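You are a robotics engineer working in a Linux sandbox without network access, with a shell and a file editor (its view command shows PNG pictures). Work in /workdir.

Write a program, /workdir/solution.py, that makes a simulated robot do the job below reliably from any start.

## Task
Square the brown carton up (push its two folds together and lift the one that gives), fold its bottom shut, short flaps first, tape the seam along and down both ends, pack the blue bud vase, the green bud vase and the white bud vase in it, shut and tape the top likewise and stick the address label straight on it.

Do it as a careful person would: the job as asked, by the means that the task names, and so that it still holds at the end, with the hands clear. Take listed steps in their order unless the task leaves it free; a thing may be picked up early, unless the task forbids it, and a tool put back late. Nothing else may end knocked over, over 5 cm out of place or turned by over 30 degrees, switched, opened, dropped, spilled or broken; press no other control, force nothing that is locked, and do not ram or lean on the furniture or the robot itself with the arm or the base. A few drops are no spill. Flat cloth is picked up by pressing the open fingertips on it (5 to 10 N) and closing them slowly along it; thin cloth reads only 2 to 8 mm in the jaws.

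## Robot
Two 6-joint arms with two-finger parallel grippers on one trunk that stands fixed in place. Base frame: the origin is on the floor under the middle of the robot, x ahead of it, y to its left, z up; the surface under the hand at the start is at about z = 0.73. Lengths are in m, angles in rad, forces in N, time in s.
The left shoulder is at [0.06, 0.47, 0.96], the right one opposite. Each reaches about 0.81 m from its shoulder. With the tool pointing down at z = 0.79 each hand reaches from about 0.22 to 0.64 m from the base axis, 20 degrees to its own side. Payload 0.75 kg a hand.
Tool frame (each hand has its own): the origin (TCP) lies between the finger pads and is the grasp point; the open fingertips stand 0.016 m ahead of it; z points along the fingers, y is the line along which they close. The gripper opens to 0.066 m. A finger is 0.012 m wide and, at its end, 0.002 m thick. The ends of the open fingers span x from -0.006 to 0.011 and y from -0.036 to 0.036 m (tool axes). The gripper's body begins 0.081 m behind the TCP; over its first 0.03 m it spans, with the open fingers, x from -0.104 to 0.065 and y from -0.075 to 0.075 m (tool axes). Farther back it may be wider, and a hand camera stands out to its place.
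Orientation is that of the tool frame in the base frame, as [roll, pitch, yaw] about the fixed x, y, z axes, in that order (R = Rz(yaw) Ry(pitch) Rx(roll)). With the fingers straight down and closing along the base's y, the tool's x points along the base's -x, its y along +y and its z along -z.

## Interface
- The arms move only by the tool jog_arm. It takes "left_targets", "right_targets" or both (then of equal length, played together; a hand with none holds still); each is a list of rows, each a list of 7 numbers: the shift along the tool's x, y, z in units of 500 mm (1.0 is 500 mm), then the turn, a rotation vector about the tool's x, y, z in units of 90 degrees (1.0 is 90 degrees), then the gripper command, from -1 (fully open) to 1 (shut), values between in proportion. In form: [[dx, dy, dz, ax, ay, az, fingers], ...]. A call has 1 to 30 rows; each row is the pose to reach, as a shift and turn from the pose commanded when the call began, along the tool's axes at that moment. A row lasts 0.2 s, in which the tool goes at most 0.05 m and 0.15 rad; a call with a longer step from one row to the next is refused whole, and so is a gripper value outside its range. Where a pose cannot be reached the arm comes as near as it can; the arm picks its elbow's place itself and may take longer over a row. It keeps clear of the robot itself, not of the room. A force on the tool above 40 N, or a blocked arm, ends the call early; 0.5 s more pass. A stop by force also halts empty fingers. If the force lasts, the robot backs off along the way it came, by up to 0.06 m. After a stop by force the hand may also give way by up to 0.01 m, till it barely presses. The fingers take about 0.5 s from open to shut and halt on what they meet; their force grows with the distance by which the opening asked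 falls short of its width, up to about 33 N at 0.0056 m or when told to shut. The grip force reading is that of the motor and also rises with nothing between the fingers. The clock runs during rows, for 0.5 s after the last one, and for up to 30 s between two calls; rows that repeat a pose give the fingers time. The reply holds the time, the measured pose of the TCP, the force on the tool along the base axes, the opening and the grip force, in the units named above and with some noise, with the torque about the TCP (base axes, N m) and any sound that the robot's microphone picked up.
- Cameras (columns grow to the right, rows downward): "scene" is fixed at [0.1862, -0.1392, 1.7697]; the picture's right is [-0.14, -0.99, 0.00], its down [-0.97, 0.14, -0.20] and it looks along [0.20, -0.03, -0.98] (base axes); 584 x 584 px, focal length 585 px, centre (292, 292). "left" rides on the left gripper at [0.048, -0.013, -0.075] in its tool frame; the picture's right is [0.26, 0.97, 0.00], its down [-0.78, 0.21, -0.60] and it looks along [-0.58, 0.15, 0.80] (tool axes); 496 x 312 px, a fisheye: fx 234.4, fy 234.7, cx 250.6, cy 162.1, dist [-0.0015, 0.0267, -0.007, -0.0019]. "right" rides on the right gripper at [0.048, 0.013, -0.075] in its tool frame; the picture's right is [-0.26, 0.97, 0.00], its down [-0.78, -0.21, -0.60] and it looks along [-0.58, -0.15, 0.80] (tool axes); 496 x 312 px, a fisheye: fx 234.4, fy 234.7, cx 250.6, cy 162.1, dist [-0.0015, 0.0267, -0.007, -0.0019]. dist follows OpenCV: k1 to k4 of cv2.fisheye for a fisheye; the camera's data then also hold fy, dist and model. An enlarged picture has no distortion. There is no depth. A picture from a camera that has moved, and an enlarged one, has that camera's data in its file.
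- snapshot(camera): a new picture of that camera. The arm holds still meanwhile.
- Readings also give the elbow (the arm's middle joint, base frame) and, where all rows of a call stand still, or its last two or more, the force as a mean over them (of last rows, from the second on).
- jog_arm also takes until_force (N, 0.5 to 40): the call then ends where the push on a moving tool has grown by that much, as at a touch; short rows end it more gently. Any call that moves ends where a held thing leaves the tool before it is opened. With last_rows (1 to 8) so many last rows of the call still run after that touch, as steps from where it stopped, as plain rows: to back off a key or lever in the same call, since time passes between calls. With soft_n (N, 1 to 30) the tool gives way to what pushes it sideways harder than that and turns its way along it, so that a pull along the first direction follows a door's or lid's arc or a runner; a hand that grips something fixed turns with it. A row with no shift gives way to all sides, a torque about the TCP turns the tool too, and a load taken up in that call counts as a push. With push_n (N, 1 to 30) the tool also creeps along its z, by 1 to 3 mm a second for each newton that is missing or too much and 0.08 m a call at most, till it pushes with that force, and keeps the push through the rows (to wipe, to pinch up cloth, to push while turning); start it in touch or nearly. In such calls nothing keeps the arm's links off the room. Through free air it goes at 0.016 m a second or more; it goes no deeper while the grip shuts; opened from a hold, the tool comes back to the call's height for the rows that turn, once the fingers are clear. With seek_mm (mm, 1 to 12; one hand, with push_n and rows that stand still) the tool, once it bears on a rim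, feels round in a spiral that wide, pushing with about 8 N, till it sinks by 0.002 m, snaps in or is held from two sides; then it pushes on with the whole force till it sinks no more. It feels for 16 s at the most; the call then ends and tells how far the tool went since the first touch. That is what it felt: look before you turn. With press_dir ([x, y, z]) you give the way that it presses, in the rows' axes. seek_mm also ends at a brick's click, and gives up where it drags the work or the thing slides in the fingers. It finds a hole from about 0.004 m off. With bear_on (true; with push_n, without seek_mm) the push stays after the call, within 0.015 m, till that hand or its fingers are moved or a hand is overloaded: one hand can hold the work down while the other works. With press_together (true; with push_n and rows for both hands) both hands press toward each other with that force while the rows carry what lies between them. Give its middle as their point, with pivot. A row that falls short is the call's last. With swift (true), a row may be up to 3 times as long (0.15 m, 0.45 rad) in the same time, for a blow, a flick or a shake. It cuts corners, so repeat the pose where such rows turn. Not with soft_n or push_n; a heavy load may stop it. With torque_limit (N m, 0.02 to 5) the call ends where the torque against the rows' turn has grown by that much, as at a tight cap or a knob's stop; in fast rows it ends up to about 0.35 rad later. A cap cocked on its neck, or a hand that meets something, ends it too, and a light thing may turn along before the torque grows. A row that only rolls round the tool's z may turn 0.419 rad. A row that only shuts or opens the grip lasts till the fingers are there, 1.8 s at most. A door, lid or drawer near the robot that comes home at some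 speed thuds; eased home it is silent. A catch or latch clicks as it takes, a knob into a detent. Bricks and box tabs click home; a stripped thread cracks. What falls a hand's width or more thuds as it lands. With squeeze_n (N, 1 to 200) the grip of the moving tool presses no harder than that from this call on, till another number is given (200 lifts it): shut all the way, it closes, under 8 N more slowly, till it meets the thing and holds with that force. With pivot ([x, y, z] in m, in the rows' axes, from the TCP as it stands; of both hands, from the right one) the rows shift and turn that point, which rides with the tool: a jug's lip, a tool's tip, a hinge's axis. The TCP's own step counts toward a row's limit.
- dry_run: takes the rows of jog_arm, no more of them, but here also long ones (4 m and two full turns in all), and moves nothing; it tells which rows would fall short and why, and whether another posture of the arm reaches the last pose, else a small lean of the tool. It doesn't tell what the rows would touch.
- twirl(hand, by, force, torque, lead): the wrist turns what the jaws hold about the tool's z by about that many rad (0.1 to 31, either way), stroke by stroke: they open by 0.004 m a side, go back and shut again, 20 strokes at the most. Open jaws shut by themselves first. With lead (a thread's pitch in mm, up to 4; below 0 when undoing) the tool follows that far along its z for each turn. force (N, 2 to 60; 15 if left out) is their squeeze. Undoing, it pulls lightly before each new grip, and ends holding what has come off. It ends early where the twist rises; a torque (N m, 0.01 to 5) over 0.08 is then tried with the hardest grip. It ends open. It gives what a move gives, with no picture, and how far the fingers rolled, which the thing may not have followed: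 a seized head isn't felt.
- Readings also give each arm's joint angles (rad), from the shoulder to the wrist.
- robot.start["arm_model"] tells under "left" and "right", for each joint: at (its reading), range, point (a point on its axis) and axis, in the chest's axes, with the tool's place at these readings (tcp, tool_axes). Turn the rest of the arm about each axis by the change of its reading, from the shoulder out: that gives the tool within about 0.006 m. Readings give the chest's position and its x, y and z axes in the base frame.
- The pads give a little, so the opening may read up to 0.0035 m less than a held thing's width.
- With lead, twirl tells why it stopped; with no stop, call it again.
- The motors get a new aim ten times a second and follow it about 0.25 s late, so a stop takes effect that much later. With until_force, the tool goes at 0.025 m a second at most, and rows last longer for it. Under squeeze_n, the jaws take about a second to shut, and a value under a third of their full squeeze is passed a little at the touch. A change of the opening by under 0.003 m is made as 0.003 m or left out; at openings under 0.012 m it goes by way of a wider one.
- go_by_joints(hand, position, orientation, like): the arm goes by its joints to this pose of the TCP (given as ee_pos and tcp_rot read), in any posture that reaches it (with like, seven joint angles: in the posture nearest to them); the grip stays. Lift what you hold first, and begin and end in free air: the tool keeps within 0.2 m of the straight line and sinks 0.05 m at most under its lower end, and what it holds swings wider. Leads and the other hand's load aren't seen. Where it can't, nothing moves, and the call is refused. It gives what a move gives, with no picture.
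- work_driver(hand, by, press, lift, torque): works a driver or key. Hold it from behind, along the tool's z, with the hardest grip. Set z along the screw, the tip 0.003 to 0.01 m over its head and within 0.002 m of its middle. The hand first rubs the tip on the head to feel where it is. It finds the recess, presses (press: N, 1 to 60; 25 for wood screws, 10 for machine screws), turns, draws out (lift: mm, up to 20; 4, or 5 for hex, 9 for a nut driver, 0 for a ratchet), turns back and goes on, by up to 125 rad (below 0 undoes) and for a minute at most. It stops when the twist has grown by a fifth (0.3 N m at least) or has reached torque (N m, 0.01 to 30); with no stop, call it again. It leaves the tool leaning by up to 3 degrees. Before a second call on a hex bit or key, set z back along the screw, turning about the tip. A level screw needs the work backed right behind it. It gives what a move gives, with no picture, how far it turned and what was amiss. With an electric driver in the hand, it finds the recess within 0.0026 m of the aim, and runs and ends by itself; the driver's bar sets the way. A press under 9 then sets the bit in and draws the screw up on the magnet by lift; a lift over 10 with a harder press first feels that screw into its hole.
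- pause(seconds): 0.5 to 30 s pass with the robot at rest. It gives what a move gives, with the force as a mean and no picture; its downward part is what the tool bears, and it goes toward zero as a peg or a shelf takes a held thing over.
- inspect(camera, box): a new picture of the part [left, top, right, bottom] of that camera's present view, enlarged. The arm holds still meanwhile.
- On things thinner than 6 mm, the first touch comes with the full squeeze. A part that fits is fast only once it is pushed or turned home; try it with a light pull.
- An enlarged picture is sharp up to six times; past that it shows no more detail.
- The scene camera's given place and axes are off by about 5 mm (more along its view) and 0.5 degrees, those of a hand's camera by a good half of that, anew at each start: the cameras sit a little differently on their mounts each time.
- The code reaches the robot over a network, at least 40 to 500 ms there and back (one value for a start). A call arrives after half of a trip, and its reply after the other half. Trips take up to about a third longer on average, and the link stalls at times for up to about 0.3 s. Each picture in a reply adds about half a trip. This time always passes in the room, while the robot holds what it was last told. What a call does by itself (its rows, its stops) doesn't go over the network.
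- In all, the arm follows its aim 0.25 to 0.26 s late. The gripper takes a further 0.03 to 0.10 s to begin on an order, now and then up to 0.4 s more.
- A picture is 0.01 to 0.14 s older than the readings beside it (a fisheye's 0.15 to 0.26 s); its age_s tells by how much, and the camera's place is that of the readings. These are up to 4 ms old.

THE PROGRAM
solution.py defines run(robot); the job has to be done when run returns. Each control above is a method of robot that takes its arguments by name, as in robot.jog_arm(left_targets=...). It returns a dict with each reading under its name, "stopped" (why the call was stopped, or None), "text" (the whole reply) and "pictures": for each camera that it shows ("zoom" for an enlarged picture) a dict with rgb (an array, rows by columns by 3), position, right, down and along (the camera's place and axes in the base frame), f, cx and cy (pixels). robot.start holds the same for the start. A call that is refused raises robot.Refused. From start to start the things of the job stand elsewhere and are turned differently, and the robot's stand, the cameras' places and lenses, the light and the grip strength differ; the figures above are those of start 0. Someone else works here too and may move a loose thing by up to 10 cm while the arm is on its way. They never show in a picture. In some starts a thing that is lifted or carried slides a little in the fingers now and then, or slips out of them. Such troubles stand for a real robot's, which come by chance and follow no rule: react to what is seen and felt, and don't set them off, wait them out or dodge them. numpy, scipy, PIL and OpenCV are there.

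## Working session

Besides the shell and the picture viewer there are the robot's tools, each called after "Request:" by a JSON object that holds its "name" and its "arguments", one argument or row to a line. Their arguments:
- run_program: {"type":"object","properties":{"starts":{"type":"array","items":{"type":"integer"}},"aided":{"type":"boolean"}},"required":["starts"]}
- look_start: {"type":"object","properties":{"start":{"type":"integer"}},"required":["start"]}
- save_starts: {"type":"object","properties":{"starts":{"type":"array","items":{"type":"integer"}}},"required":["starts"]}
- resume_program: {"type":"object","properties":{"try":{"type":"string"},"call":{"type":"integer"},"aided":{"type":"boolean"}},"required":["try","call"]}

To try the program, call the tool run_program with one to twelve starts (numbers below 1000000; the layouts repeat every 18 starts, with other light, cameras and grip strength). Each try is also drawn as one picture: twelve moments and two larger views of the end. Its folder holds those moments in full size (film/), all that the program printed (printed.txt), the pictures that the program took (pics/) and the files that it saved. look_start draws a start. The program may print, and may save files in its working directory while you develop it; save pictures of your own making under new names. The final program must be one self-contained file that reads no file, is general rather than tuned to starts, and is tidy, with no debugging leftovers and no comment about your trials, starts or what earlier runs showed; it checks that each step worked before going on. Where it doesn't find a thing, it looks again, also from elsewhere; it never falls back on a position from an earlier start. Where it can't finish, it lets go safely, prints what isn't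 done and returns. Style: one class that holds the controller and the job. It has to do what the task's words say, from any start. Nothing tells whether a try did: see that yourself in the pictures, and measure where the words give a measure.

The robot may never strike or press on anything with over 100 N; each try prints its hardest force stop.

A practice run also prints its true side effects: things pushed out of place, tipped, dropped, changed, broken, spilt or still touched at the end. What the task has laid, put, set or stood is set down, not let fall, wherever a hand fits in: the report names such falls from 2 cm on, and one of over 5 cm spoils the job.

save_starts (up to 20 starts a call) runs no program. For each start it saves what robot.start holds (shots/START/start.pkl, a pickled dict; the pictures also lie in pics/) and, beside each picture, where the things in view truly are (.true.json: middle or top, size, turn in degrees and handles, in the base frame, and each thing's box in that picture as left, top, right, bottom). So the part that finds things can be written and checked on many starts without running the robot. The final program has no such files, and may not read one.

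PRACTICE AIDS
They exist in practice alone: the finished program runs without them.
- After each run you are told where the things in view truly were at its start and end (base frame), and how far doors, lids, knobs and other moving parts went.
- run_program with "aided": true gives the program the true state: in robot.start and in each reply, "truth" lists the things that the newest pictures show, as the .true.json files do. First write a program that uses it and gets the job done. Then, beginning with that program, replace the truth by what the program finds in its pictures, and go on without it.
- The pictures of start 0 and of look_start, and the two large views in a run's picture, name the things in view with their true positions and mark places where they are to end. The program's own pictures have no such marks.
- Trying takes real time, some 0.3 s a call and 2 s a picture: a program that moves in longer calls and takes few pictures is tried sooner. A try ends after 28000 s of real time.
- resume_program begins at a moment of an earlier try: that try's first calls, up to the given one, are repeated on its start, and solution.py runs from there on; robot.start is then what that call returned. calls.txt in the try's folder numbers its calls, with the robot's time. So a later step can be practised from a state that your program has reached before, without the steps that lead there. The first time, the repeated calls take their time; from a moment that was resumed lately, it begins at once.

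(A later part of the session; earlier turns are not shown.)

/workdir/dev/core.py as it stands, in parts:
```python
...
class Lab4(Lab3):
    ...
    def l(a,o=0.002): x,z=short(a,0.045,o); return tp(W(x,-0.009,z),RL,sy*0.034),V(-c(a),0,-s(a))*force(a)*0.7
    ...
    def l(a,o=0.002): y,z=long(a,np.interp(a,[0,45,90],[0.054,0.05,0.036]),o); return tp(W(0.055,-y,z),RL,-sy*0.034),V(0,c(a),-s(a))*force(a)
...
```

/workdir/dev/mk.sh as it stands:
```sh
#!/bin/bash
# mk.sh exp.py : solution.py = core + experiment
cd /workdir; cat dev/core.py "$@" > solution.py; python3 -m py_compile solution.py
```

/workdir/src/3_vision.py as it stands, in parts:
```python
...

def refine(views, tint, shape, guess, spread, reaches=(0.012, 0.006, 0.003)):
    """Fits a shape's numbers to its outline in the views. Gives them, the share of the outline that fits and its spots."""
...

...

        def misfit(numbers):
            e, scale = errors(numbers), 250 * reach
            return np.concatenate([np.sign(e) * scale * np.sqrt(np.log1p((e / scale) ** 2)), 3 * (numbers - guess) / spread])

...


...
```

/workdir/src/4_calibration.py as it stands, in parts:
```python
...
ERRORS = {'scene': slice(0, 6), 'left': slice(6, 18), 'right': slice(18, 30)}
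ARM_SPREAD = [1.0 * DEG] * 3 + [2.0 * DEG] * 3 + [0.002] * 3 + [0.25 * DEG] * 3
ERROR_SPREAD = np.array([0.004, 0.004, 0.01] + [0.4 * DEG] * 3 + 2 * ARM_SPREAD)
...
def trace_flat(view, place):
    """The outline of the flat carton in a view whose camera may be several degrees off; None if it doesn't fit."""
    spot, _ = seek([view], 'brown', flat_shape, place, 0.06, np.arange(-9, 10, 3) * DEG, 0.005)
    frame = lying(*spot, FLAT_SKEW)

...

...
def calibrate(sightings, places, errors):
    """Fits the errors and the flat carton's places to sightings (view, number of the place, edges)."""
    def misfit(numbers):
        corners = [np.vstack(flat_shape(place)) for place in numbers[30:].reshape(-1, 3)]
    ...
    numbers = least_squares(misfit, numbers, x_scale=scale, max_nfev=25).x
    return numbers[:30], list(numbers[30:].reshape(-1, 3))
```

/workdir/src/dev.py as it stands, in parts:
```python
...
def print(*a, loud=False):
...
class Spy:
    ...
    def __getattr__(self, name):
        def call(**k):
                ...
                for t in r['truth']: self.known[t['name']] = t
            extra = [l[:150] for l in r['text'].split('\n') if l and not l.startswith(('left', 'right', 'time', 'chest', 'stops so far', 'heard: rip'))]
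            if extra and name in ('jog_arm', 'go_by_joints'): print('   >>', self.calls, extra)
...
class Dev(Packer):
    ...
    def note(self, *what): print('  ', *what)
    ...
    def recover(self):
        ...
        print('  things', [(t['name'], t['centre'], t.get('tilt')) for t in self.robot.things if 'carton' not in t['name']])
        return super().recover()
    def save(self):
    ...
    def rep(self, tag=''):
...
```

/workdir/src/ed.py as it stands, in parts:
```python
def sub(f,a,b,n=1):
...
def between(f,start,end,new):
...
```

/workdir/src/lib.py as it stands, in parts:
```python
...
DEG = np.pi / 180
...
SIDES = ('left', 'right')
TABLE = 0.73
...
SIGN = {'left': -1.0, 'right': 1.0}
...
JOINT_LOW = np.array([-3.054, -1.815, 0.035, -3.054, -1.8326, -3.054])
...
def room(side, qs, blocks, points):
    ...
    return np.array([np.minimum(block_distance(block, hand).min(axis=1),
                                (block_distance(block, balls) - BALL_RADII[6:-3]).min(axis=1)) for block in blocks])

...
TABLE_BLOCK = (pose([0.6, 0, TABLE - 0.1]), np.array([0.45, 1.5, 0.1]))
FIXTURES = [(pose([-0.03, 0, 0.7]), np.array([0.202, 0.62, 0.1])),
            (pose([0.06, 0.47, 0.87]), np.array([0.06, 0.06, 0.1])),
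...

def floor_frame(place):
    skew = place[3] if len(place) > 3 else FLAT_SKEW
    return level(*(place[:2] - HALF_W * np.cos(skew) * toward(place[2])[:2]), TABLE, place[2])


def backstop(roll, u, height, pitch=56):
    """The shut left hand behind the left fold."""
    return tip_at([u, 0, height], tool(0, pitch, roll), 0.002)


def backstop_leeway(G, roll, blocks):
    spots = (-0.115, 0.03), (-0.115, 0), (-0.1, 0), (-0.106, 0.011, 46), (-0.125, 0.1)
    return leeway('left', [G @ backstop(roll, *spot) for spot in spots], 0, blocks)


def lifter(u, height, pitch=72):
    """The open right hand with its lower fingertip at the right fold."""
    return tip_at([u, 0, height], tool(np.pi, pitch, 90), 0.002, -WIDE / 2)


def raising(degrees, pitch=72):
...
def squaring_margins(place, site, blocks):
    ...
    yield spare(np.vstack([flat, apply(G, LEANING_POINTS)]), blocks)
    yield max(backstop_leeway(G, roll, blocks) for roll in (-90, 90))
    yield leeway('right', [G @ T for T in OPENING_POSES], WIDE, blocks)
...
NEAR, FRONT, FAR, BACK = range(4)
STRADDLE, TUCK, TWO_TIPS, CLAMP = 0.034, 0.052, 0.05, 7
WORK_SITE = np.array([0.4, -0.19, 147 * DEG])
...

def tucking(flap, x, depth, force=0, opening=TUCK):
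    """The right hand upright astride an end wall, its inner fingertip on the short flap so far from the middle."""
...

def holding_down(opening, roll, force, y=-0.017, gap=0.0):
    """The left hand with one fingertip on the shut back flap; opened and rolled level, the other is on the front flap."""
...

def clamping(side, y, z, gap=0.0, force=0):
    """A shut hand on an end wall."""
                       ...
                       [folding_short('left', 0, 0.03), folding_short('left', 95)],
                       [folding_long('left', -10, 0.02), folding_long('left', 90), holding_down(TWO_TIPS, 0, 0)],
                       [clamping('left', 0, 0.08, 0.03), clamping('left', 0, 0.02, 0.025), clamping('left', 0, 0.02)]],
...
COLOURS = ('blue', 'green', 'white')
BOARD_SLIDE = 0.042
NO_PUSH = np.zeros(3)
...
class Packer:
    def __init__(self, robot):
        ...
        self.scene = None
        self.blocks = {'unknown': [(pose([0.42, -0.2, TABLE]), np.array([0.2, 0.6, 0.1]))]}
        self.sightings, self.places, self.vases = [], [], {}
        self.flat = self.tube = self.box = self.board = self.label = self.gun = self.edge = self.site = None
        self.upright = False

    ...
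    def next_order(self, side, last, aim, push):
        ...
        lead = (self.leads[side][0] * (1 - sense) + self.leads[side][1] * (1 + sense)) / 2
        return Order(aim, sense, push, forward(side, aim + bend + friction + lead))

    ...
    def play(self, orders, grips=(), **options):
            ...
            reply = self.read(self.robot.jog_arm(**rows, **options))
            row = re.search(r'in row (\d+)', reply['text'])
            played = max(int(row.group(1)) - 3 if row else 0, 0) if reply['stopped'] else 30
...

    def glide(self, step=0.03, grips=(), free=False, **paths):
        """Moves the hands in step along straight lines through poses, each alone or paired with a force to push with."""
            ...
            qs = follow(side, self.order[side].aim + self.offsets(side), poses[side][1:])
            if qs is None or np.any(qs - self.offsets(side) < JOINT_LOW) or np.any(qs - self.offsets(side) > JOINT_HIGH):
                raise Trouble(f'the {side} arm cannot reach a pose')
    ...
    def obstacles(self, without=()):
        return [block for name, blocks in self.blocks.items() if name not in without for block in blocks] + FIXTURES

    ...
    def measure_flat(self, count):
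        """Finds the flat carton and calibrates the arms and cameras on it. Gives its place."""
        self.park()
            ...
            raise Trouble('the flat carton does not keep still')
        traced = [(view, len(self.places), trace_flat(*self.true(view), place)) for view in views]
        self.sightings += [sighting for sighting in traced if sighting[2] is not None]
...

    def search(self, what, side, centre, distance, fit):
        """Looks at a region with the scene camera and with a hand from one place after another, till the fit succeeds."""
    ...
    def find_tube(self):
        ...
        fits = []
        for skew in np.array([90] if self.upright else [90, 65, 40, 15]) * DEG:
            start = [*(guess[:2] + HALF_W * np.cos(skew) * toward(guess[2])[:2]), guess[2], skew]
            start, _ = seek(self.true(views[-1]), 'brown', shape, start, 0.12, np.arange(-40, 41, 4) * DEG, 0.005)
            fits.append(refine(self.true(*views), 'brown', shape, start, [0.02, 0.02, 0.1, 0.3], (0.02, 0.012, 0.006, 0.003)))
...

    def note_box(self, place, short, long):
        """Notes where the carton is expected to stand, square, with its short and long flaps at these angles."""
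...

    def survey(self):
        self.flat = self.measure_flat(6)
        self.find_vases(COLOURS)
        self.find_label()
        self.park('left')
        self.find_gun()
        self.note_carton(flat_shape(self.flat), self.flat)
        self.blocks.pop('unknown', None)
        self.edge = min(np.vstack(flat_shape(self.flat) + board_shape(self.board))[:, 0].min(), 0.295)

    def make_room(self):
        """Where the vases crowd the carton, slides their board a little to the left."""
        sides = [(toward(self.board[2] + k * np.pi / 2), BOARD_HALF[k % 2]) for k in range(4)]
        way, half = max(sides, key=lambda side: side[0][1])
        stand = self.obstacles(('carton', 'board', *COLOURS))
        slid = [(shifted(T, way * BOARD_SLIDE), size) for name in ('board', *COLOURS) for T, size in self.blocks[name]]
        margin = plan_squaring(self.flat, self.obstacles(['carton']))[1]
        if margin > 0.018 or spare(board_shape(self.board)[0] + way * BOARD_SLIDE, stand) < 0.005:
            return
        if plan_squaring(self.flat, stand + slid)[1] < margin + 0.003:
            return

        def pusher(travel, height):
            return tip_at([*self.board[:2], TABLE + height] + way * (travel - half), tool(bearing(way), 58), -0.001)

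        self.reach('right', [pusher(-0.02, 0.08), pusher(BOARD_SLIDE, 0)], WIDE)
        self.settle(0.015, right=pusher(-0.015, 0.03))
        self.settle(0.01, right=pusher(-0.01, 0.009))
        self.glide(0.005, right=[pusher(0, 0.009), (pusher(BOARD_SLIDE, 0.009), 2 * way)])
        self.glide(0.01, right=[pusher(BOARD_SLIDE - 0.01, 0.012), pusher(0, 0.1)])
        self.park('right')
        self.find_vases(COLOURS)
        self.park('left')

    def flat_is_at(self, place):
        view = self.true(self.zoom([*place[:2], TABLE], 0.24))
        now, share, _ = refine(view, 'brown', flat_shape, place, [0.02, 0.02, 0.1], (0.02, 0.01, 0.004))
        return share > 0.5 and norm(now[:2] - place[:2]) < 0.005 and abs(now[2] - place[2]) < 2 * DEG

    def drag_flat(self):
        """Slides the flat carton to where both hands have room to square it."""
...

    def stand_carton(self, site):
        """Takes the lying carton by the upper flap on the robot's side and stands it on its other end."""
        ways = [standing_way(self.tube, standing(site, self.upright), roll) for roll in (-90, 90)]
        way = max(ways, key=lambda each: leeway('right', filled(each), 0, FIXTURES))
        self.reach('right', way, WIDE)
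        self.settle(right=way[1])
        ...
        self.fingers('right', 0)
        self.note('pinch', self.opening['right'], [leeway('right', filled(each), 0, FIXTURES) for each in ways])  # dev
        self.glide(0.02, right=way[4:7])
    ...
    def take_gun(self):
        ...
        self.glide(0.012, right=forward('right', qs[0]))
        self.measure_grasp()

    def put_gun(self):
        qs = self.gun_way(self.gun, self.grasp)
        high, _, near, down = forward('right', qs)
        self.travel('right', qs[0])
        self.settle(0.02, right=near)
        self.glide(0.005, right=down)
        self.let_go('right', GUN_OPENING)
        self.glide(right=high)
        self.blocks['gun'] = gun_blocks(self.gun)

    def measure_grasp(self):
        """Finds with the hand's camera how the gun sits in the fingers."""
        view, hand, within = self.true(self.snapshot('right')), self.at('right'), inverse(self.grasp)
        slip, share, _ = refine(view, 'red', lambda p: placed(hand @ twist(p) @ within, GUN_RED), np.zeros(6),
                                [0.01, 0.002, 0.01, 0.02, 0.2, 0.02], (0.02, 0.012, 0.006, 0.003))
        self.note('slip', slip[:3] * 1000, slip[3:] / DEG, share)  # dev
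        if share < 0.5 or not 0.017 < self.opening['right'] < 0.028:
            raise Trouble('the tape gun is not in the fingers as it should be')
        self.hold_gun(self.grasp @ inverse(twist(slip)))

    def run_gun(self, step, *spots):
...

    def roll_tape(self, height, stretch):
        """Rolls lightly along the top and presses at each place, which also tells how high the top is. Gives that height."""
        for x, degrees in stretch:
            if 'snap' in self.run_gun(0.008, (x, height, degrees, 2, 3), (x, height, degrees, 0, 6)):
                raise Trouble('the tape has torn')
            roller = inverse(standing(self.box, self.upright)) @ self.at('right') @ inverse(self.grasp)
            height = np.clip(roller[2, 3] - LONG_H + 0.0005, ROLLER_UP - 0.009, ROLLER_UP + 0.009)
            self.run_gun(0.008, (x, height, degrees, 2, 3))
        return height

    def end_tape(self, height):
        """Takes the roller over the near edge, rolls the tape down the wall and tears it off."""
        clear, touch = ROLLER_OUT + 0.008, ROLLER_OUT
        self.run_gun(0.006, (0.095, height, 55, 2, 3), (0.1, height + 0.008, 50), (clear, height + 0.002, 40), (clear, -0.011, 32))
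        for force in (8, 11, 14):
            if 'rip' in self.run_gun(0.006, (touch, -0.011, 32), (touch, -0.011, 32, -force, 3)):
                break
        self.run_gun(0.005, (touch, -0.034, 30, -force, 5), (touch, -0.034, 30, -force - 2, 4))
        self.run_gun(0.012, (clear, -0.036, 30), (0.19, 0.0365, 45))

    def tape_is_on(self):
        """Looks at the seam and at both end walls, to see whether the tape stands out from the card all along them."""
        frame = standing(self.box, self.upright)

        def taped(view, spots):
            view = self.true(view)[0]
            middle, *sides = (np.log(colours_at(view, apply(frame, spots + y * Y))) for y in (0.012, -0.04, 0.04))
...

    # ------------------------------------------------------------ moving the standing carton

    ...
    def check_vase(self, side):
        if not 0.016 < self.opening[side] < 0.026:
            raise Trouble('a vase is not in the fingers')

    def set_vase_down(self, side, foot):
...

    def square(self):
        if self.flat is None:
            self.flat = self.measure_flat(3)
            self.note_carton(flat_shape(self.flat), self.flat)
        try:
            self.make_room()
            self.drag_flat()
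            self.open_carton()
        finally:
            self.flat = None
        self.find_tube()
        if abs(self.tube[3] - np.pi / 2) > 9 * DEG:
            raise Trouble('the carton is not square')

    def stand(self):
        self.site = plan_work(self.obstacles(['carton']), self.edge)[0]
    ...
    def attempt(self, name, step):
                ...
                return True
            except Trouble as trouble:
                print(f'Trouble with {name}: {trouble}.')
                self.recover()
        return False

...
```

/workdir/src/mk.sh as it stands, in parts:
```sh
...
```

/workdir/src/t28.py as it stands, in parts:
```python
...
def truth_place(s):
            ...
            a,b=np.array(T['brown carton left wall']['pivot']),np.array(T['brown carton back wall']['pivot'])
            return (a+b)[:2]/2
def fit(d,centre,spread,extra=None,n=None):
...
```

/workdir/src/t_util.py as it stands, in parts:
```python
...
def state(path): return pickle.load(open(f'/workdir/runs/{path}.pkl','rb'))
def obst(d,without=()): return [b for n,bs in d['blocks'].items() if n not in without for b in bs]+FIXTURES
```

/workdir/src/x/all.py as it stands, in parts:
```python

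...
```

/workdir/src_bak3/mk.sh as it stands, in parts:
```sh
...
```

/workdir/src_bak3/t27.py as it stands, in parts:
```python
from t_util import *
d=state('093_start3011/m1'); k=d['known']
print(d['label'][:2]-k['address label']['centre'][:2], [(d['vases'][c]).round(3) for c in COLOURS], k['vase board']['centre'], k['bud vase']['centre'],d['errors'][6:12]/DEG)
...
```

```bash
cd /workdir/src; sed -i 's|return (a+b)\[:2\]/2|return b[:2]-0.16444*unit((b-a)[:2])|' t28.py; python3 t28.py
```

```text
3006 2 gauge [ 1. -1.] scene [-5.  2. -9.] [-0.09 -0.39  0.11]
   l [-0.3 -0.3  0.1  1.6 -0.6 -2.6] [[-1, -3, 2, (2.6)], [1, -2, 2, (1.9)], [2, -1, 1, (1.5)], [2, -1, 4, (1.4)]]
   r [-0.2  0.1 -0.5  0.   1.  -1.5] [[0, -2, 2, (1.4)], [0, -2, 1, (1.4)], [0, -1, 1, (1.4)], [6, 3, 4, (1.9)]]
3007 3 gauge [2. 3.] scene [-7. -5.  7.] [ 0.51 -0.5   0.57]
   l [ 1.7  0.4 -1.  -4.6  1.3  3.1] [[3, 2, 2, (4.6)], [1, -1, 1, (3.8)], [3, 2, 1, (3.5)], [-11, -5, -1, (2.5)]]
   r [ 1.3 -0.1  0.  -2.7 -0.6  3. ] [[1, 2, 1, (3.0)], [1, 4, 1, (2.1)], [2, 1, 0, (1.6)], [-9, 7, -1, (1.4)]]
3008 1 gauge [-4. -1.] scene [ -5.   4. -15.] [ 0.21 -0.29 -0.33]
   l [ 1.1  0.4 -0.1 -2.7 -0.2  1.8] [[1, 0, -2, (2.7)], [-1, -1, -3, (2.3)], [0, 0, -1, (2.1)], [-8, -4, -4, (1.5)]]
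   r [ 1.3 -0.4  0.2 -4.5  1.   2.3] [[1, -7, 2, (4.5)], [-2, -4, 2, (4.0)], [-4, -3, 1, (3.8)], [-8, 11, 4, (3.6)]]
3009 5 gauge [ 7. -1.] scene [  0.   3. -13.] [-0.36 -0.94  0.29]
   l [-1.5 -0.7  0.6  3.9 -0.5  0.7] [[-2, -1, 3, (4.9)], [1, 1, 3, (5.7)], [-1, -1, 1, (6.0)], [10, 5, 6, (5.4)]]
   r [ 0.  -0.2  0.2 -0.4 -2.  -3.3] [[5, 4, 1, (4.0)], [6, 3, 1, (4.1)], [6, -1, 0, (4.2)], [-5, -4, -4, (4.2)]]
3010 2 gauge [-1. -1.] scene [ -6.   1. -11.] [-0.19 -0.36  0.14]
   l [-0.2  0.1 -0.4 -0.2  2.2  1.8] [[-2, 6, 1, (2.7)], [-3, 4, 1, (2.7)], [-5, 1, 1, (2.6)], [0, 5, -4, (2.6)]]
   r [ 0.5  0.1 -0.4 -1.4  0.7  0.6] [[0, -1, 1, (1.5)], [0, 0, 0, (1.4)], [0, -1, 0, (1.4)], [0, 6, 2, (1.6)]]
3011 3 gauge [ 5. -3.] scene [-4.  3. -2.] [-0.59 -0.19 -0.36]
   l [-2.6 -0.9  0.6  7.8 -1.3  0.9] [[-3, -6, 5, (9.3)], [3, -2, 5, (10.7)], [3, -3, 2, (11.1)], [18, 6, 10, (10.0)]]
   r [ 0.1  0.1 -0.1 -0.8 -0.7  2.8] [[3, 1, -1, (2.7)], [3, 1, -1, (2.3)], [3, -1, 0, (2.2)], [-2, 0, -2, (2.1)]]
```

```bash
cd /workdir/src; cat > t29.py <<'E'
from t28 import *
QN={side:postures(side,pose([0.38,-0.22*SIGN[side],0.85],tool(0,90)))[0] for side in SIDES}
def tipprior(x): return np.concatenate([(forward(s,QN[s]+x[ERRORS[s]][:6])-forward(s,QN[s]))[:3,3] for s in SIDES])/0.004
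def worst(x,y):
    out=[]
    for side in SIDES:
        e=[]
        for p,R in (([0.4,0.1,0.8],tool(-0.8,60)),([0.4,-0.15,0.8],tool(-1.1,45))) if side=='left' else (([0.4,-0.2,0.8],tool(0.6,80)),([0.4,-0.55,0.76],tool(0,51,170))):
            q=postures(side,pose(p,R))[0]; e.append(round(1000*apart(forward(side,q+x[ERRORS[side]][:6]),forward(side,q+y[ERRORS[side]][:6]))[0]))
        out.append(e)
    return out
for r in range(3006,3012):
    s=f'093_start{r}'
    try: d=state(s+'/m2')
    except Exception: d=state(s+'/m1')
    c=truth_place(s); sp=ERROR_SPREAD.copy(); sp[6:12]*=3; sp[18:24]*=3
    x=fit(d,c,sp).x; d1=state(s+'/m1')
    sp=ERROR_SPREAD.copy(); sp[6:12]=sp[18:24]=np.array([1.6,0.8,0.8,4,2,2.5])*DEG
    y=fit(d1,None,sp,tipprior).x; z=fit(d,None,sp,tipprior).x
    print(r,[sum(v['camera']==k for v,_,_ in d1['sightings']) for k in SIDES],'old',((d1['places'][0][:2]-c)*1000).round(),worst(x,d1['errors']),'new',((y[30:32]-c)*1000).round(),worst(x,y),'all old',worst(x,d['errors']),'new',worst(x,z))
E
python3 t29.py
```

```text
3006 [6, 6] old [ 1. -2.] [[0, 1], [1, 1]] new [ 1. -2.] [[0, 1], [1, 1]] all old [[0, 0], [1, 1]] new [[0, 0], [1, 1]]
3007 [6, 6] old [2. 3.] [[1, 1], [1, 1]] new [2. 3.] [[1, 1], [1, 1]] all old [[1, 1], [1, 1]] new [[1, 1], [1, 1]]
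3008 [6, 6] old [-4. -1.] [[1, 1], [1, 1]] new [-4. -1.] [[1, 1], [1, 1]] all old [[1, 1], [1, 1]] new [[1, 1], [1, 1]]
3009 [6, 6] old [ 9. -2.] [[3, 2], [4, 4]] new [ 8. -2.] [[3, 2], [4, 4]] all old [[1, 1], [1, 1]] new [[1, 1], [1, 1]]
3010 [6, 6] old [-1. -1.] [[0, 0], [1, 1]] new [-1. -1.] [[1, 0], [1, 1]] all old [[0, 0], [0, 0]] new [[0, 0], [0, 0]]
3011 [4, 6] old [ 13. -12.] [[4, 3], [14, 11]] new [ 12. -11.] [[3, 2], [13, 10]] all old [[1, 2], [2, 2]] new [[1, 1], [2, 2]]
```

```bash
cd /workdir/src; cat > t30.py <<'E'
from t28 import *
for r in (3011,3009):
    s=f'093_start{r}'; d=state(s+'/m2'); d1=state(s+'/m1')
    c=truth_place(s); sp=ERROR_SPREAD.copy(); sp[6:12]*=3; sp[18:24]*=3
    x=fit(d,c,sp).x
    for v,k,e in d['sightings']:
        if k>1: break
        a=edge_errors(corrected(v,x),np.vstack(flat_shape(x[30:].reshape(-1,3)[k])),e)
        b=edge_errors(corrected(v,d1['errors']),np.vstack(flat_shape(d1['places'][0])),e)
        print(v['camera'][0],k,len(a),e['seen'],'%.2f %.2f | %.2f'%(np.median(np.abs(a)),np.mean(np.abs(a)>1.5),np.median(np.abs(b))),end=' ; ')
    print()
V,D=shots('093_start3011'); d=state('093_start3011/m2')
W=[v for v in V if v['call']<45][:15]
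tile([draw(v,[flat_shape(d['places'][0])]) for v in W],5,330)
E
python3 t30.py
```

```text
s 0 168 169 0.20 0.00 | 0.19 ; l 0 133 140 0.44 0.06 | 0.68 ; l 0 151 156 0.79 0.01 | 0.80 ; l 0 87 148 0.85 0.40 | 9.09 ; l 0 119 128 0.43 0.07 | 2.24 ; r 0 119 125 0.48 0.11 | 0.41 ; r 0 167 172 0.38 0.02 | 0.41 ; r 0 147 147 0.54 0.03 | 0.39 ; r 0 138 142 0.44 0.10 | 0.50 ; r 0 136 136 0.78 0.04 | 0.46 ; r 0 152 154 0.45 0.12 | 0.50 ; s 1 176 176 0.20 0.01 | 43.37 ; l 1 160 160 0.36 0.00 | 31.69 ; l 1 121 121 0.51 0.00 | 43.53 ; l 1 178 178 0.68 0.21 | 48.83 ; r 1 131 131 0.44 0.01 | 33.90 ; r 1 147 147 0.50 0.07 | 41.30 ; r 1 135 136 0.33 0.13 | 21.17 ; 
s 0 172 172 0.29 0.01 | 0.35 ; l 0 162 170 0.49 0.06 | 0.51 ; l 0 152 158 0.46 0.03 | 0.39 ; l 0 138 144 0.47 0.07 | 0.29 ; l 0 179 186 0.69 0.08 | 0.37 ; l 0 130 138 0.47 0.01 | 0.22 ; l 0 102 159 0.29 0.07 | 0.43 ; r 0 124 124 0.44 0.04 | 0.33 ; r 0 166 168 0.57 0.06 | 0.33 ; r 0 152 152 0.70 0.28 | 0.50 ; r 0 144 144 0.90 0.26 | 0.47 ; r 0 149 149 0.72 0.18 | 0.39 ; r 0 175 176 0.78 0.23 | 0.62 ; s 1 137 141 0.18 0.05 | 62.94 ; l 1 123 123 0.18 0.01 | 92.55 ; l 1 119 121 0.54 0.25 | 31.37 ; l 1 125 126 0.34 0.04 | 60.35 ; r 1 123 123 0.37 0.20 | 71.59 ; r 1 120 129 0.76 0.23 | 40.53 ; r 1 100 101 0.36 0.09 | 69.84 ; 
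```

View /workdir/view/a.png

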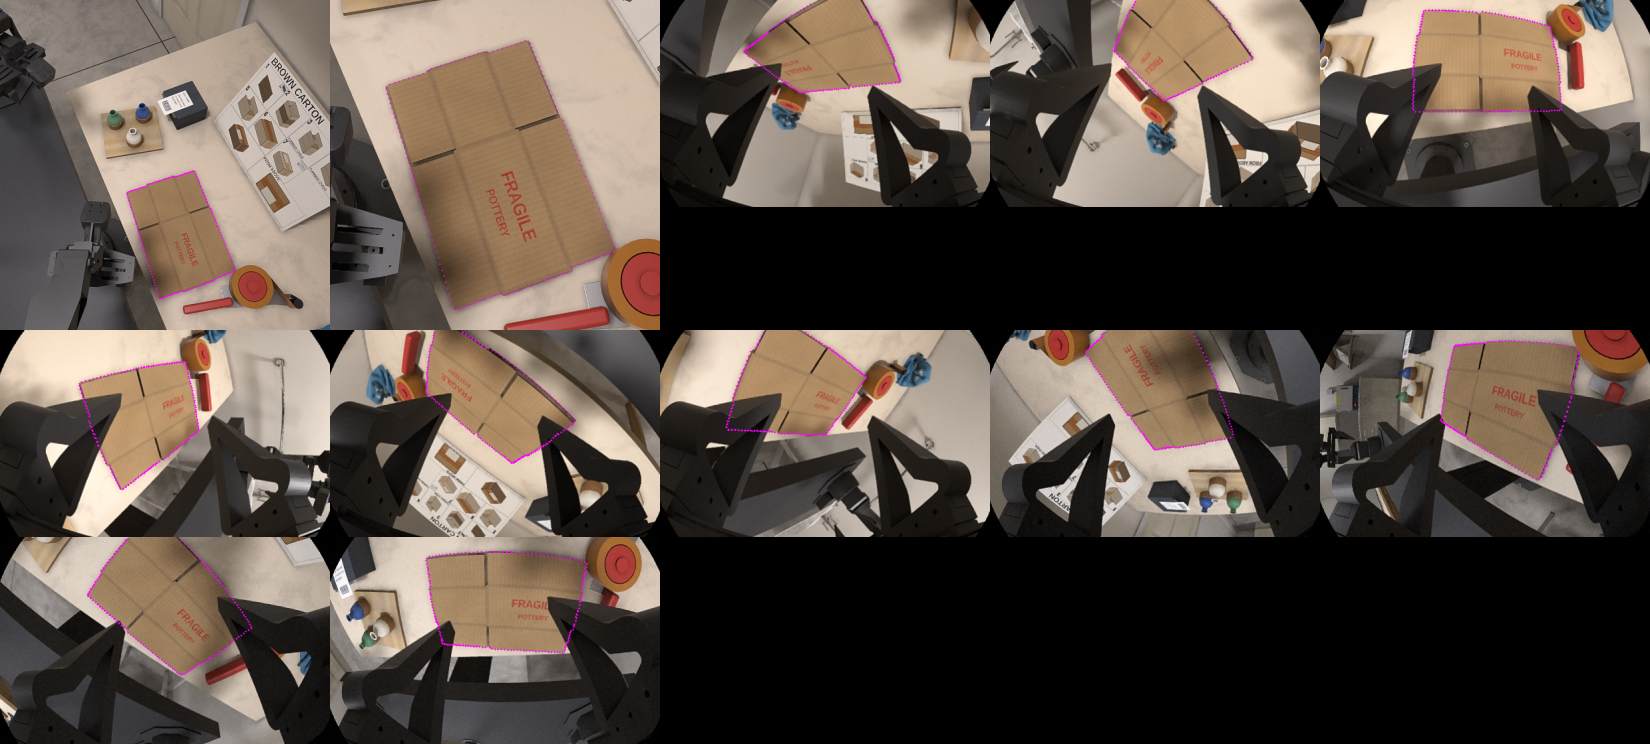

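```bash
cd /workdir/src; cat > e1.py <<'E'
from ed import *
f='4_calibration.py'
sub(f,"ARM_SPREAD = [1.0 * DEG] * 3 + [2.0 * DEG] * 3 + [0.002] * 3 + [0.25 * DEG] * 3",
"ARM_SPREAD = [*np.array([1.6, 0.8, 0.8, 4, 2, 2.5]) * DEG] + [0.002] * 3 + [0.25 * DEG] * 3")
sub(f,"for side in SIDES}\n\n\ndef corrected","""for side in SIDES}
# With the tool pointing down, the joints' errors may lean a hand, but they shift its fingertips by millimetres only.
DOWNWARD = {side: postures(side, pose([0.38, -0.22 * SIGN[side], 0.85], tool(0, 90)))[0] for side in SIDES}


def corrected""")
sub(f,"place, 0.06, np.arange(-9, 10, 3) * DEG","place, 0.09, np.arange(-12, 13, 3) * DEG")
between(f,"    def misfit(numbers):","    return numbers[:30]",'''    def misfit(numbers, tolerance):
        corners = [np.vstack(flat_shape(place)) for place in numbers[30:].reshape(-1, 3)]
        outlines = [edge_errors(corrected(view, numbers), corners[k], edges) / tolerance for view, k, edges in sightings]
        damped = [np.arctan(e) * np.sqrt(25 / max(len(e), 25)) / 0.6 + 0.1 * e for e in outlines]
        shifts = [(forward(side, q + numbers[ERRORS[side]][:6]) - forward(side, q))[:3, 3] / 0.004 for side, q in DOWNWARD.items()]
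        return np.concatenate(damped + shifts + [numbers[:30] / ERROR_SPREAD])

    scale = np.concatenate([ERROR_SPREAD, np.tile([0.01, 0.01, 0.03], len(places))])
    numbers = np.concatenate([errors, np.ravel(places)])
    for tolerance in (1,) if errors.any() else (20, 4, 1):
        numbers = least_squares(misfit, numbers, x_scale=scale, max_nfev=20, args=(tolerance,)).x
''')
E
cat ed.py; python3 e1.py; ./mk.sh x/all.py; cat > t29.py <<'E'
from t28 import *
for r in range(3006,3012):
    s=f'093_start{r}'; d1=state(s+'/m1'); c=truth_place(s); t=time.time()
    e,p=calibrate(d1['sightings'],[d1['places'][0]+[0.005,0.005,0.01]],np.zeros(30))
    print(r,((p[0][:2]-c)*1000).round(),(e[6:12]/DEG).round(1),(e[18:24]/DEG).round(1),'%.1f'%(time.time()-t))
E
python3 t29.py
```

```text
def sub(f,a,b,n=1):
    s=open(f).read(); assert s.count(a)>=1,(f,a); assert n!=1 or s.count(a)==1,('many',f,a); open(f,'w').write(s.replace(a,b))
def between(f,start,end,new):
    s=open(f).read(); i=s.index(start); j=s.index(end,i+1) if end else len(s); open(f,'w').write(s[:i]+new+s[j:])
3006 [ 1. -2.] [-0.4 -0.4  0.1  1.6 -0.6 -2.6] [-0.4  0.1 -0.5  0.   1.1 -1.6] 1.6
3007 [2. 3.] [ 1.6  0.3 -0.8 -4.6  1.2  3.1] [ 1.3  0.  -0.2 -2.7 -0.6  3.1] 1.4
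3008 [-4. -1.] [ 1.2  0.4 -0.  -2.7 -0.1  1.9] [ 1.4 -0.4  0.4 -4.5  1.   2.4] 1.8
3009 [ 8. -2.] [-1.6 -0.3  0.1  4.1 -0.6  0.5] [-0.3  0.4 -0.3 -0.4 -2.  -3.3] 1.5
3010 [-1. -1.] [-0.2  0.2 -0.5 -0.2  2.2  1.6] [ 0.4  0.2 -0.4 -1.4  0.7  0.8] 1.5
3011 [ 12. -11.] [-2.3 -0.5  0.4  5.4 -2.1  1.8] [-1.5  0.1 -0.1 -0.8 -0.7  2.1] 2.3
```

```bash
cd /workdir/src; cat > e1.py <<'E'
from ed import *
f='4_calibration.py'
sub(f,"damped = [np.arctan(e) * np.sqrt(25 / max(len(e), 25)) / 0.6 + 0.1 * e for e in outlines]","damped = [softened(e) * np.sqrt(80 / max(len(e), 25)) for e in outlines]")
sub(f,"for tolerance in (1,) if errors.any() else (20, 4, 1):","for tolerance in (1,) if errors.any() else (10, 3, 1):")
f='3_vision.py'
sub(f,"def refine(",'''def softened(errors):
    """Errors, given in units of a tolerance, so that those far beyond it count for little in a fit."""
    return np.sign(errors) * np.sqrt(np.log1p(errors ** 2))


def refine(''')
sub(f,"""            e, scale = errors(numbers), 250 * reach
            return np.concatenate([np.sign(e) * scale * np.sqrt(np.log1p((e / scale) ** 2)), 3 * (numbers - guess) / spread])""",
"""            return np.concatenate([250 * reach * softened(errors(numbers) / (250 * reach)), 3 * (numbers - guess) / spread])""")
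E
python3 e1.py; ./mk.sh x/all.py; python3 t29.py; cat > t30.py <<'E'
from t28 import *
V,D=shots('093_start3011'); d=state('093_start3011/m1')
W=[v['raw'] for v in V if v['call']<45][2:6]
pl=d['places'][0]
for v in W:
    e=trace_flat(v,pl); print(None if e is None else (len(e['pixels']),e['seen']))
E
python3 t30.py
```

```text
3006 [ 1. -2.] [-0.4 -0.4  0.1  1.6 -0.6 -2.6] [-0.4  0.2 -0.5  0.   1.1 -1.6] 1.6
3007 [2. 3.] [ 1.6  0.3 -0.8 -4.6  1.2  3.1] [ 1.3  0.  -0.2 -2.7 -0.6  3.1] 1.5
3008 [-4. -1.] [ 1.2  0.4 -0.  -2.7 -0.1  1.9] [ 1.4 -0.4  0.3 -4.5  1.   2.4] 2.1
3009 [ 8. -2.] [-1.6 -0.3  0.1  4.1 -0.6  0.5] [-0.3  0.4 -0.3 -0.4 -2.  -3.3] 1.6
3010 [-1. -1.] [-0.2  0.2 -0.5 -0.2  2.2  1.6] [ 0.4  0.2 -0.4 -1.4  0.7  0.8] 1.5
3011 [ 7. -5.] [-2.8 -1.1  0.5  7.7 -1.3  0.5] [-0.5  0.  -0.1 -0.8 -0.7  2.2] 1.5
(137, 144)
None
(148, 153)
(87, 149)
```

```bash
cd /workdir/src; cat > e1.py <<'E'
from ed import *
sub('4_calibration.py',"for tolerance in (1,) if errors.any() else (10, 3, 1):","for tolerance in (10, 3, 1):")

f='5_moves.py'
between(f,"FIXTURES = [","PARK =",'''EASEL = (pose([0.736, 0, 0.837], spin(1, 29 * DEG)), np.array([0.05, 1.5, 0.15]))
# The robot's platform and the arms' feet, with the distance that it keeps from them.
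BODY = [(pose([-0.03, 0, 0.7]), np.array([0.218, 0.62, 0.116])),
        (pose([0.06, 0.47, 0.87]), np.array([0.075, 0.075, 0.1])),
        (pose([0.06, -0.47, 0.87]), np.array([0.075, 0.075, 0.1]))]
''')
between(f,"def floor_frame","def lifter",'''def floor_frame(place):
    skew = place[3] if len(place) > 3 else FLAT_SKEW
    return level(*(place[:2] - HALF_W * np.cos(skew) * toward(place[2])[:2]), TABLE, place[2])


def skewed(place, skew):
    """The place (x, y, yaw, skew) that a lying carton has when it is opened so far."""
    return np.array([*apply(floor_frame(place), HALF_W * np.cos(skew) * X)[:2], place[2], skew])


def backstop(roll, u, height, pitch=56):
    """The shut left hand behind the left fold."""
    return tip_at([u, 0, height], tool(0, pitch, roll), 0.002)


def backstop_way(G, roll):
    return [G @ backstop(roll, *spot) for spot in ((-0.112, 0.1), (-0.115, 0), (-0.1, 0), (-0.106, 0.011, 46), (-0.125, 0.1))]


''')
sub(f,"yield max(backstop_leeway(G, roll, blocks) for roll in (-90, 90))","yield max(leeway('left', backstop_way(G, roll), 0, blocks) for roll in (-90, 90))")
sub(f,"STRADDLE, TUCK, TWO_TIPS, CLAMP = 0.034, 0.052, 0.05, 7","STRADDLE, TWO_TIPS, CLAMP = 0.034, 0.05, 7")
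sub(f,"def tucking(flap, x, depth, force=0, opening=TUCK):","def tucking(flap, x, depth, force=0, opening=0.052):")
between(f,"def holding_down","def clamping",'''def holding_down(opening, roll, force, gap=0.0):
    """The left hand with one fingertip on the shut back flap; opened and rolled level, the other is on the front flap."""
    return tip_at([0.02, -0.017, LONG_H + CARD / 2 + gap], tool(135 * DEG, 40, roll), 0.007, opening / 2), -Z * force


def holding_aside(y, gap=0.0, down=0, along=0):
    """The shut left hand on the back flap, lying low and rolled so that the tape gun can pass."""
    return tip_at([0.02, y, LONG_H + CARD / 2 + gap], tool(125 * DEG, 32, -60)), along * X - down * Z


''')
sub(f,"holding_down(TWO_TIPS, 0, 0)],","holding_down(TWO_TIPS, 0, 0), holding_aside(-0.024)],")

f='6_control.py'
sub(f,"BOARD_SLIDE = 0.042","BOARD_SLIDE = 0.04")
sub(f,"self.blocks = {'unknown': [(pose([0.42, -0.2, TABLE]), np.array([0.2, 0.6, 0.1]))]}",
"self.blocks = {'robot': BODY, 'easel': [EASEL], 'unknown': [(pose([0.42, -0.2, TABLE]), np.array([0.2, 0.6, 0.1]))]}")
sub(f," for block in blocks] + FIXTURES"," for block in blocks]")
sub(f,"self.flat = self.tube = self.box = self.board = self.label = self.gun = self.edge = self.site = None\n        self.upright = False",
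"self.tube = self.box = self.board = self.board_home = self.label = self.gun = self.edge = self.site = None\n        self.lifted = self.upright = False")
sub(f,"return Order(aim, sense, push, forward(side, aim + bend + friction + lead))",
"return Order(aim, sense, push, forward(side, np.clip(aim + bend + friction + lead, JOINT_LOW + 0.01, JOINT_HIGH - 0.01)))")
between(f,"            row = re.search(r'in row","    def glide",'''            short = re.search(r'out of reach.*?row (\\d+)', reply['text'])
            row = short or re.search(r'in row (\\d+)', reply['text'])
            played = max(int(row.group(1)) - 3 if row else 0, 0) if short or reply['stopped'] else 30
            done = min(done + played, count)
            if played:
                self.order.update({side: orders[side][done - 1] for side in orders})
            if short or reply['stopped']:
                stops += 1
                for side in SIDES:
                    self.send_by_joints(side, self.order[side])
            if short:
                self.blocks['robot'] = [(T, half + 0.006) for T, half in self.blocks['robot']]
                raise Trouble('an arm fell short of a pose')
            if stops > 1:
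                raise Trouble('an arm was stopped: ' + str(reply['stopped']))

''')
sub(f,"if qs is None or np.any(qs - self.offsets(side) < JOINT_LOW) or np.any(qs - self.offsets(side) > JOINT_HIGH):",
"if qs is None or np.any(qs - self.offsets(side) < JOINT_LOW - 0.1) or np.any(qs - self.offsets(side) > JOINT_HIGH + 0.1):")

f='7_find.py'
between(f,"        traced = [(view","    def search",'''        for _ in range(2):
            traced = [(view, len(self.places), trace_flat(*self.true(view), place)) for view in views]
            sightings = self.sightings + [sighting for sighting in traced if sighting[2] is not None]
            self.errors, places = calibrate(sightings, self.places + [place], self.errors)
            place = places[-1]
        self.sightings, self.places = sightings, places
        if min(sum(view['camera'] == side for view, _, _ in sightings) for side in SIDES) < 3:
            raise Trouble('the hands did not see enough of the flat carton')
        self.note_tube([*place, FLAT_SKEW])

''')
sub(f,"Finds the flat carton and calibrates the arms and cameras on it. Gives its place.","Finds the flat carton and calibrates the arms and cameras on it.")
sub(f,"""            start = [*(guess[:2] + HALF_W * np.cos(skew) * toward(guess[2])[:2]), guess[2], skew]
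            start, _ = seek(self.true(views[-1]), 'brown', shape, start, 0.12,""","""            start, _ = seek(self.true(views[-1]), 'brown', shape, skewed(guess, skew), 0.12,""")
sub(f,"[90, 65, 40, 15]","[90, 65, 40, 20, 5]")
sub(f,"    def note_box(",'''    def measure_tube(self):
        """Measures the lying carton, however far it has been opened."""
        if self.lifted:
            self.find_tube()
            self.lifted = self.tube[3] > 5 * DEG
        if not self.lifted:
            self.measure_flat(3)

    def lies_still(self):
        view = self.true(self.zoom([*self.tube[:2], TABLE], 0.24))
        now, share, _ = refine(view, 'brown', lambda p: tube_shape([*p, self.tube[3]], False), self.tube[:3], [0.02, 0.02, 0.1],
                               (0.02, 0.01, 0.004))
        return share > 0.5 and norm(now[:2] - self.tube[:2]) < 0.005 and abs(now[2] - self.tube[2]) < 2 * DEG

    def note_box(''')

f='8_stages.py'
between(f,"    def survey","    def stand_carton",'''    def survey(self):
        self.measure_flat(6)
        self.find_vases(COLOURS)
        self.find_label()
        self.park('left')
        self.find_gun()
        self.blocks.pop('unknown', None)
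        self.board_home = self.board[:2]
        self.edge = min(np.vstack(flat_shape(self.tube[:3]) + board_shape(self.board))[:, 0].min(), 0.295)

    def make_room(self):
        """Where the vases crowd the carton, slides their board a little to the left; never out of its place."""
        flat = skewed(self.tube, FLAT_SKEW)[:3]
        sides = [(toward(self.board[2] + k * np.pi / 2), BOARD_HALF[k % 2]) for k in range(4)]
        way, half = max(sides, key=lambda side: side[0][1])
        slide = BOARD_SLIDE - norm(self.board[:2] - self.board_home)
        stand = self.obstacles(('carton', 'board', *COLOURS))
        slid = [(shifted(T, way * slide), size) for name in ('board', *COLOURS) for T, size in self.blocks[name]]
        margin = plan_squaring(flat, self.obstacles(['carton']))[1]
        if slide < 0.005 or margin > 0.018 or spare(board_shape(self.board)[0] + way * slide, stand) < 0.005:
            return
        if plan_squaring(flat, stand + slid)[1] < margin + 0.002:
            return

        def pusher(travel, height):
            return tip_at([*self.board[:2], TABLE + height] + way * (travel - half), tool(bearing(way), 58), -0.001)

        self.reach('right', [pusher(-0.02, 0.08), pusher(slide, 0)], WIDE)
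        self.settle(0.015, right=pusher(-0.015, 0.03))
        self.settle(0.01, right=pusher(-0.012, 0.009))
        self.glide(0.005, right=pusher(slide - 0.002, 0.009))
        self.glide(0.01, right=[pusher(slide - 0.012, 0.012), pusher(-0.005, 0.1)])
        self.park('right')
        self.find_vases(COLOURS)
        self.note('slid', slide, self.board[:2] - self.board_home)  # dev
        self.park('left')

    def drag_flat(self):
        """Slides the flat carton to where both hands have room to square it."""
        for tries in range(6):
            flat, blocks = skewed(self.tube, FLAT_SKEW)[:3], self.obstacles(['carton'])
            site, margin = plan_squaring(flat, blocks)
            self.note('margin', min(squaring_margins(flat, flat, blocks)), margin)  # dev
            if min(squaring_margins(flat, flat, blocks)) > min(margin - 0.003 - 0.0015 * tries, 0.015):
                return
            top = 2 * HALF_W * np.sin(self.tube[3])
            self.reach('right', [dragging(flat, top + 0.065), dragging(flat, 0), dragging(site, 0)], WIDE)
            self.settle(0.015, right=dragging(flat, top + 0.03))
            if self.lies_still():
                self.settle(0.01, right=dragging(flat, top + 0.015))
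                self.glide(0.004, right=[dragging(flat, 0.0095), (dragging(flat, 0.0095), -6 * Z)])
                self.glide(0.009, right=dragging_way(flat, site))
                self.glide(0.01, right=[dragging(site, 0.0095), dragging(site, top + 0.06)])
                self.note_tube(skewed(site, self.tube[3]))
            self.measure_tube()
            self.note('dragged', flat * [1000, 1000, 1 / DEG], site * [1000, 1000, 1 / DEG], (self.tube[:3] - site) * [1000, 1000, 1 / DEG])  # dev
        raise Trouble('the flat carton could not be brought within reach')

    def open_carton(self):
        """Pushes the two folds together, lifts the right one and bends the carton past square, since it springs back."""
        G, skew, blocks = floor_frame(self.tube), min(self.tube[3] / DEG, 86), self.obstacles(['carton'])
        roll = max((-90, 90), key=lambda each: leeway('left', backstop_way(G, each), 0, blocks))
        left, right = G, G

        def hands(stop, lift):
            return dict(left=left @ backstop(roll, *stop), right=right @ lifter(*lift))

        def arc(*span):
            angles = np.maximum(np.linspace(*span), skew)
            return dict(left=carry(left, [holding(roll, a) for a in angles]),
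                        right=carry(right, [(raising(a), raising_push(a)) for a in angles]))

        def tips():
            return tip_of(self.at('left'), 0.002), tip_of(self.at('right'), 0.002, -WIDE / 2)

        self.reach('left', backstop_way(G, roll), 0)
        self.reach('right', [G @ T for T in [lifter(0.242, 0.1)] + OPENING_POSES], WIDE)
        self.settle(0.015, **hands((-0.112, 0.04), (0.242, 0.04)))
        if not self.lies_still():
            raise Trouble('the flat carton has been moved')
        self.settle(0.015, **hands((-0.112, 0.015), (0.242, 0.015)))
        self.glide(0.005, **hands((-0.112, -0.004), (0.242, -0.004)))
        left, right = (level(*G[:2, 3], tip[2], self.tube[2]) for tip in tips())
        u, _, height = tip_of(raising(skew), 0.002, -WIDE / 2) + 0.0045 * Z * (skew < 10)
        self.settle(0.01, **hands((-0.115, 0.03), (u + 0.027, height + 0.02)))
        self.settle(0.005, **hands((-0.113, 0.015), (u + 0.022, height)))
        self.settle(0.004, **hands((-0.109, 0.0035), (u + 0.012, height - 0.0035)))
        self.glide(0.004, **hands((-0.1015, 0.002), (u, height - 0.0045)))
        self.note('touch', apply(inverse(left), tips()[0]), apply(inverse(right), tips()[1]))  # dev
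        self.lifted = True
        self.glide(0.004, **arc(2, 2, 1))
        self.glide(0.006, **arc(4, 36, 9))
        self.note('36', apply(inverse(left), tips()[0]), apply(inverse(right), tips()[1]), norm(np.subtract(*tips())))  # dev
        if skew < 30 and abs(norm(np.subtract(*tips())) - 0.315) > 0.009:
            self.glide(0.006, **arc(32, 2, 6))
            self.glide(0.01, **hands((-0.112, 0.004), (0.242, 0.01)))
            raise Trouble('the fold did not give')
        self.glide(0.01, **arc(42, 90, 11))
        self.note_tube(skewed(self.tube, np.pi / 2))
        self.glide(right=carry(right, [(T, raising_push(90)) for T in (raising(90, 87), bending(90))]))
        self.glide(0.02, left=[left @ backstop(roll, *spot) for spot in ((-0.113, 0.035, 46), (-0.13, 0.11, 50), (-0.26, 0.17))])
        self.glide(0.01, right=carry(right, [(bending(a), raising_push(a)) for a in range(95, 136, 5)]))
        self.wait(25)
        self.glide(0.01, right=[(right @ bending(a), -Z * (a - 85) / 6) for a in range(130, 89, -5)] + [right @ bending(90, 0.05)])

''')
sub(f,"leeway('right', filled(each), 0, FIXTURES))\n","leeway('right', filled(each), 0, BODY))\n")
sub(f,"[leeway('right', filled(each), 0, FIXTURES) for each in ways]","[leeway('right', filled(each), 0, BODY) for each in ways]")
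between(f,"    def put_gun","    def measure_grasp",'''    def put_gun(self):
        """Lays the gun back. Where it has tipped in the fingers, its nose lands first and the table tips it back."""
        qs = self.gun_way(self.gun, pose(self.grasp[:3, 3], GUN_GRASP[:3, :3]))
        high, near, _, down = forward('right', qs)
        self.travel('right', qs[0])
        self.settle(0.02, right=near)
        self.glide(0.005, right=[down, (down, -3 * Z)])
        self.rep('laid')  # dev
        self.let_go('right', GUN_OPENING)
        self.glide(right=high)
        self.blocks['gun'] = gun_blocks(self.gun)

''')
between(f,"    def roll_tape","    def tape_is_on",'''    def roll_tape(self, height, stretch):
        """Rolls lightly along the top and presses at each place, which also tells how high the top is. Gives that height."""
        for x, degrees in stretch:
            for force in (6, 8, 10):
                heard = self.run_gun(0.008, (x, height, degrees, 2, 3), (x, height, degrees, (6 - force) / np.tan(degrees * DEG), force))
                roller = inverse(standing(self.box, self.upright)) @ self.at('right') @ inverse(self.grasp)
                height = np.clip(roller[2, 3] - LONG_H + 0.0005, ROLLER_UP - 0.009, ROLLER_UP + 0.009)
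                heard += self.run_gun(0.008, (x, height, degrees, 2, 3))
                if 'snap' in heard:
                    raise Trouble('the tape has torn')
                if 'rip' in heard:
                    break
        return height

    def end_tape(self):
        """Presses the tape on the near wall, from the edge down, and tears it off."""
        clear, touch = ROLLER_OUT + 0.008, ROLLER_OUT
        for force in (7, 10, 13):
            if 'rip' in self.run_gun(0.006, (clear, -0.011, 32), (touch, -0.011, 32), (touch, -0.011, 32, -force, 3)):
                break
        for height in (-0.023, -0.032):
            self.run_gun(0.006, (touch, height + 0.01, 31), (clear, height + 0.005, 31), (clear, height, 30))
            self.run_gun(0.006, (touch, height, 30), (touch, height, 30, -force - 1, 3))
        self.run_gun(0.012, (clear, -0.034, 30), (0.19, 0.0365, 45))

''')
between(f,"        self.measure_grasp()\n        self.start_tape();","    # ------------------------------------------------------------ moving the standing",'''        self.measure_grasp()
        self.start_tape()
        self.measure_grasp()
        height = self.roll_tape(ROLLER_UP - 0.001, [(-0.09, 85), (-0.05, 85), (-0.01, 85)])
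        self.measure_grasp()
        self.glide(left=carry(frame, [holding_down(TWO_TIPS, 0, 0, 0.025)]))
        self.glide(0.02, {'left': 0}, left=carry(frame, [holding_aside(-0.05, 0.025)]))
        self.glide(0.008, left=carry(frame, [holding_aside(-0.05), holding_aside(-0.05, 0, 14)]))
        self.rep('aside')  # dev
        height = self.roll_tape(height, [(0.022, 82), (0.054, 70), (0.083, 59)])
        self.measure_grasp()
        self.run_gun(0.006, (0.095, height, 55, 2, 3), (0.1, height + 0.008, 50), (ROLLER_OUT + 0.008, height + 0.002, 40))
        self.glide(0.008, left=carry(frame, [holding_aside(*spot) for spot in ((-0.05,), (-0.05, 0.012), (-0.024, 0.012), (-0.024,))]))
        self.glide(left=carry(frame, [holding_aside(-0.024, 0, 18), holding_aside(-0.024, 0, 18, 3)]))
        self.rep('in')  # dev
        self.end_tape()
        self.rep('ended')  # dev
        self.glide(left=carry(frame, [holding_aside(-0.024), holding_aside(-0.03, 0.02), holding_aside(-0.15, 0.08)]))
        self.glide(right=carry(frame, [gun_at(0.12, 0.06, 70, 0.03) @ self.grasp]))
        self.measure_grasp()

''')
sub(f,"""        if not 0.016 < self.opening[side] < 0.026:
""","""        if not 0.016 < self.opening[side] < 0.026:
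            self.let_go(side, NECK_OPENING)
""")

f='9_job.py'
between(f,"    def square","    def stand(",'''    def square(self):
        if 'squaring' in self.begun:
            self.measure_tube()
        self.begun.add('squaring')
        if abs(self.tube[3] - np.pi / 2) > 8 * DEG:
            self.make_room()
            self.make_room()
            self.drag_flat()
            self.open_carton()
            self.find_tube()
        if abs(self.tube[3] - np.pi / 2) > 8 * DEG:
            raise Trouble('the carton is not square')

''')
sub('6_control.py',"self.lifted = self.upright = False","self.lifted = self.upright = False\n        self.begun = set()")
sub(f,"""            except Trouble as trouble:
                print(f'Trouble with {name}: {trouble}.')
                self.recover()
""","""            except (Trouble, self.robot.Refused) as trouble:
                print(f'Trouble with {name}: {trouble}.')
                with suppress(Trouble, self.robot.Refused):
                    self.recover()
""")
f='dev.py'
sub(f,"if l and not l.startswith(('left', 'right', 'time', 'chest', 'stops so far', 'heard: rip'))]","if l and ('reach' in l or not l.startswith(('left', 'right', 'time', 'chest', 'stops so far', 'heard: rip')))]")
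sub(f,"        return super().recover()","        try: return super().recover()\n        except Exception: print('IN RECOVER', traceback.format_exc()[-500:]); raise")
sub('t_util.py',"for b in bs]+FIXTURES","for b in bs]")
E
python3 e1.py; ./mk.sh x/all.py; grep -n "self.flat\|FIXTURES\|flat_is_at" lib.py; python3 -m pyflakes lib.py 2>/dev/null | head
```

```text
(no output)
```

```bash
cd /workdir/src; cat > e1.py <<'E'
from ed import *
f='8_stages.py'
between(f,"        u, _, height = tip_of(","        self.note('touch'",'''        u, _, height = tip_of(raising(skew), 0.002, -WIDE / 2)
        self.settle(0.01, **hands((-0.115, 0.03), (u + 0.027, height + 0.02)))
        self.settle(0.005, **hands((-0.113, 0.015), (u + 0.022, height + 0.01)))
        self.settle(0.004, **hands((-0.109, 0.0035), (u + 0.012, height + 0.001)))
        self.glide(0.004, **hands((-0.1015, 0.002), (u, height)))
''')
E
python3 e1.py; ./mk.sh x/all.py
```

```text
(no output)
```

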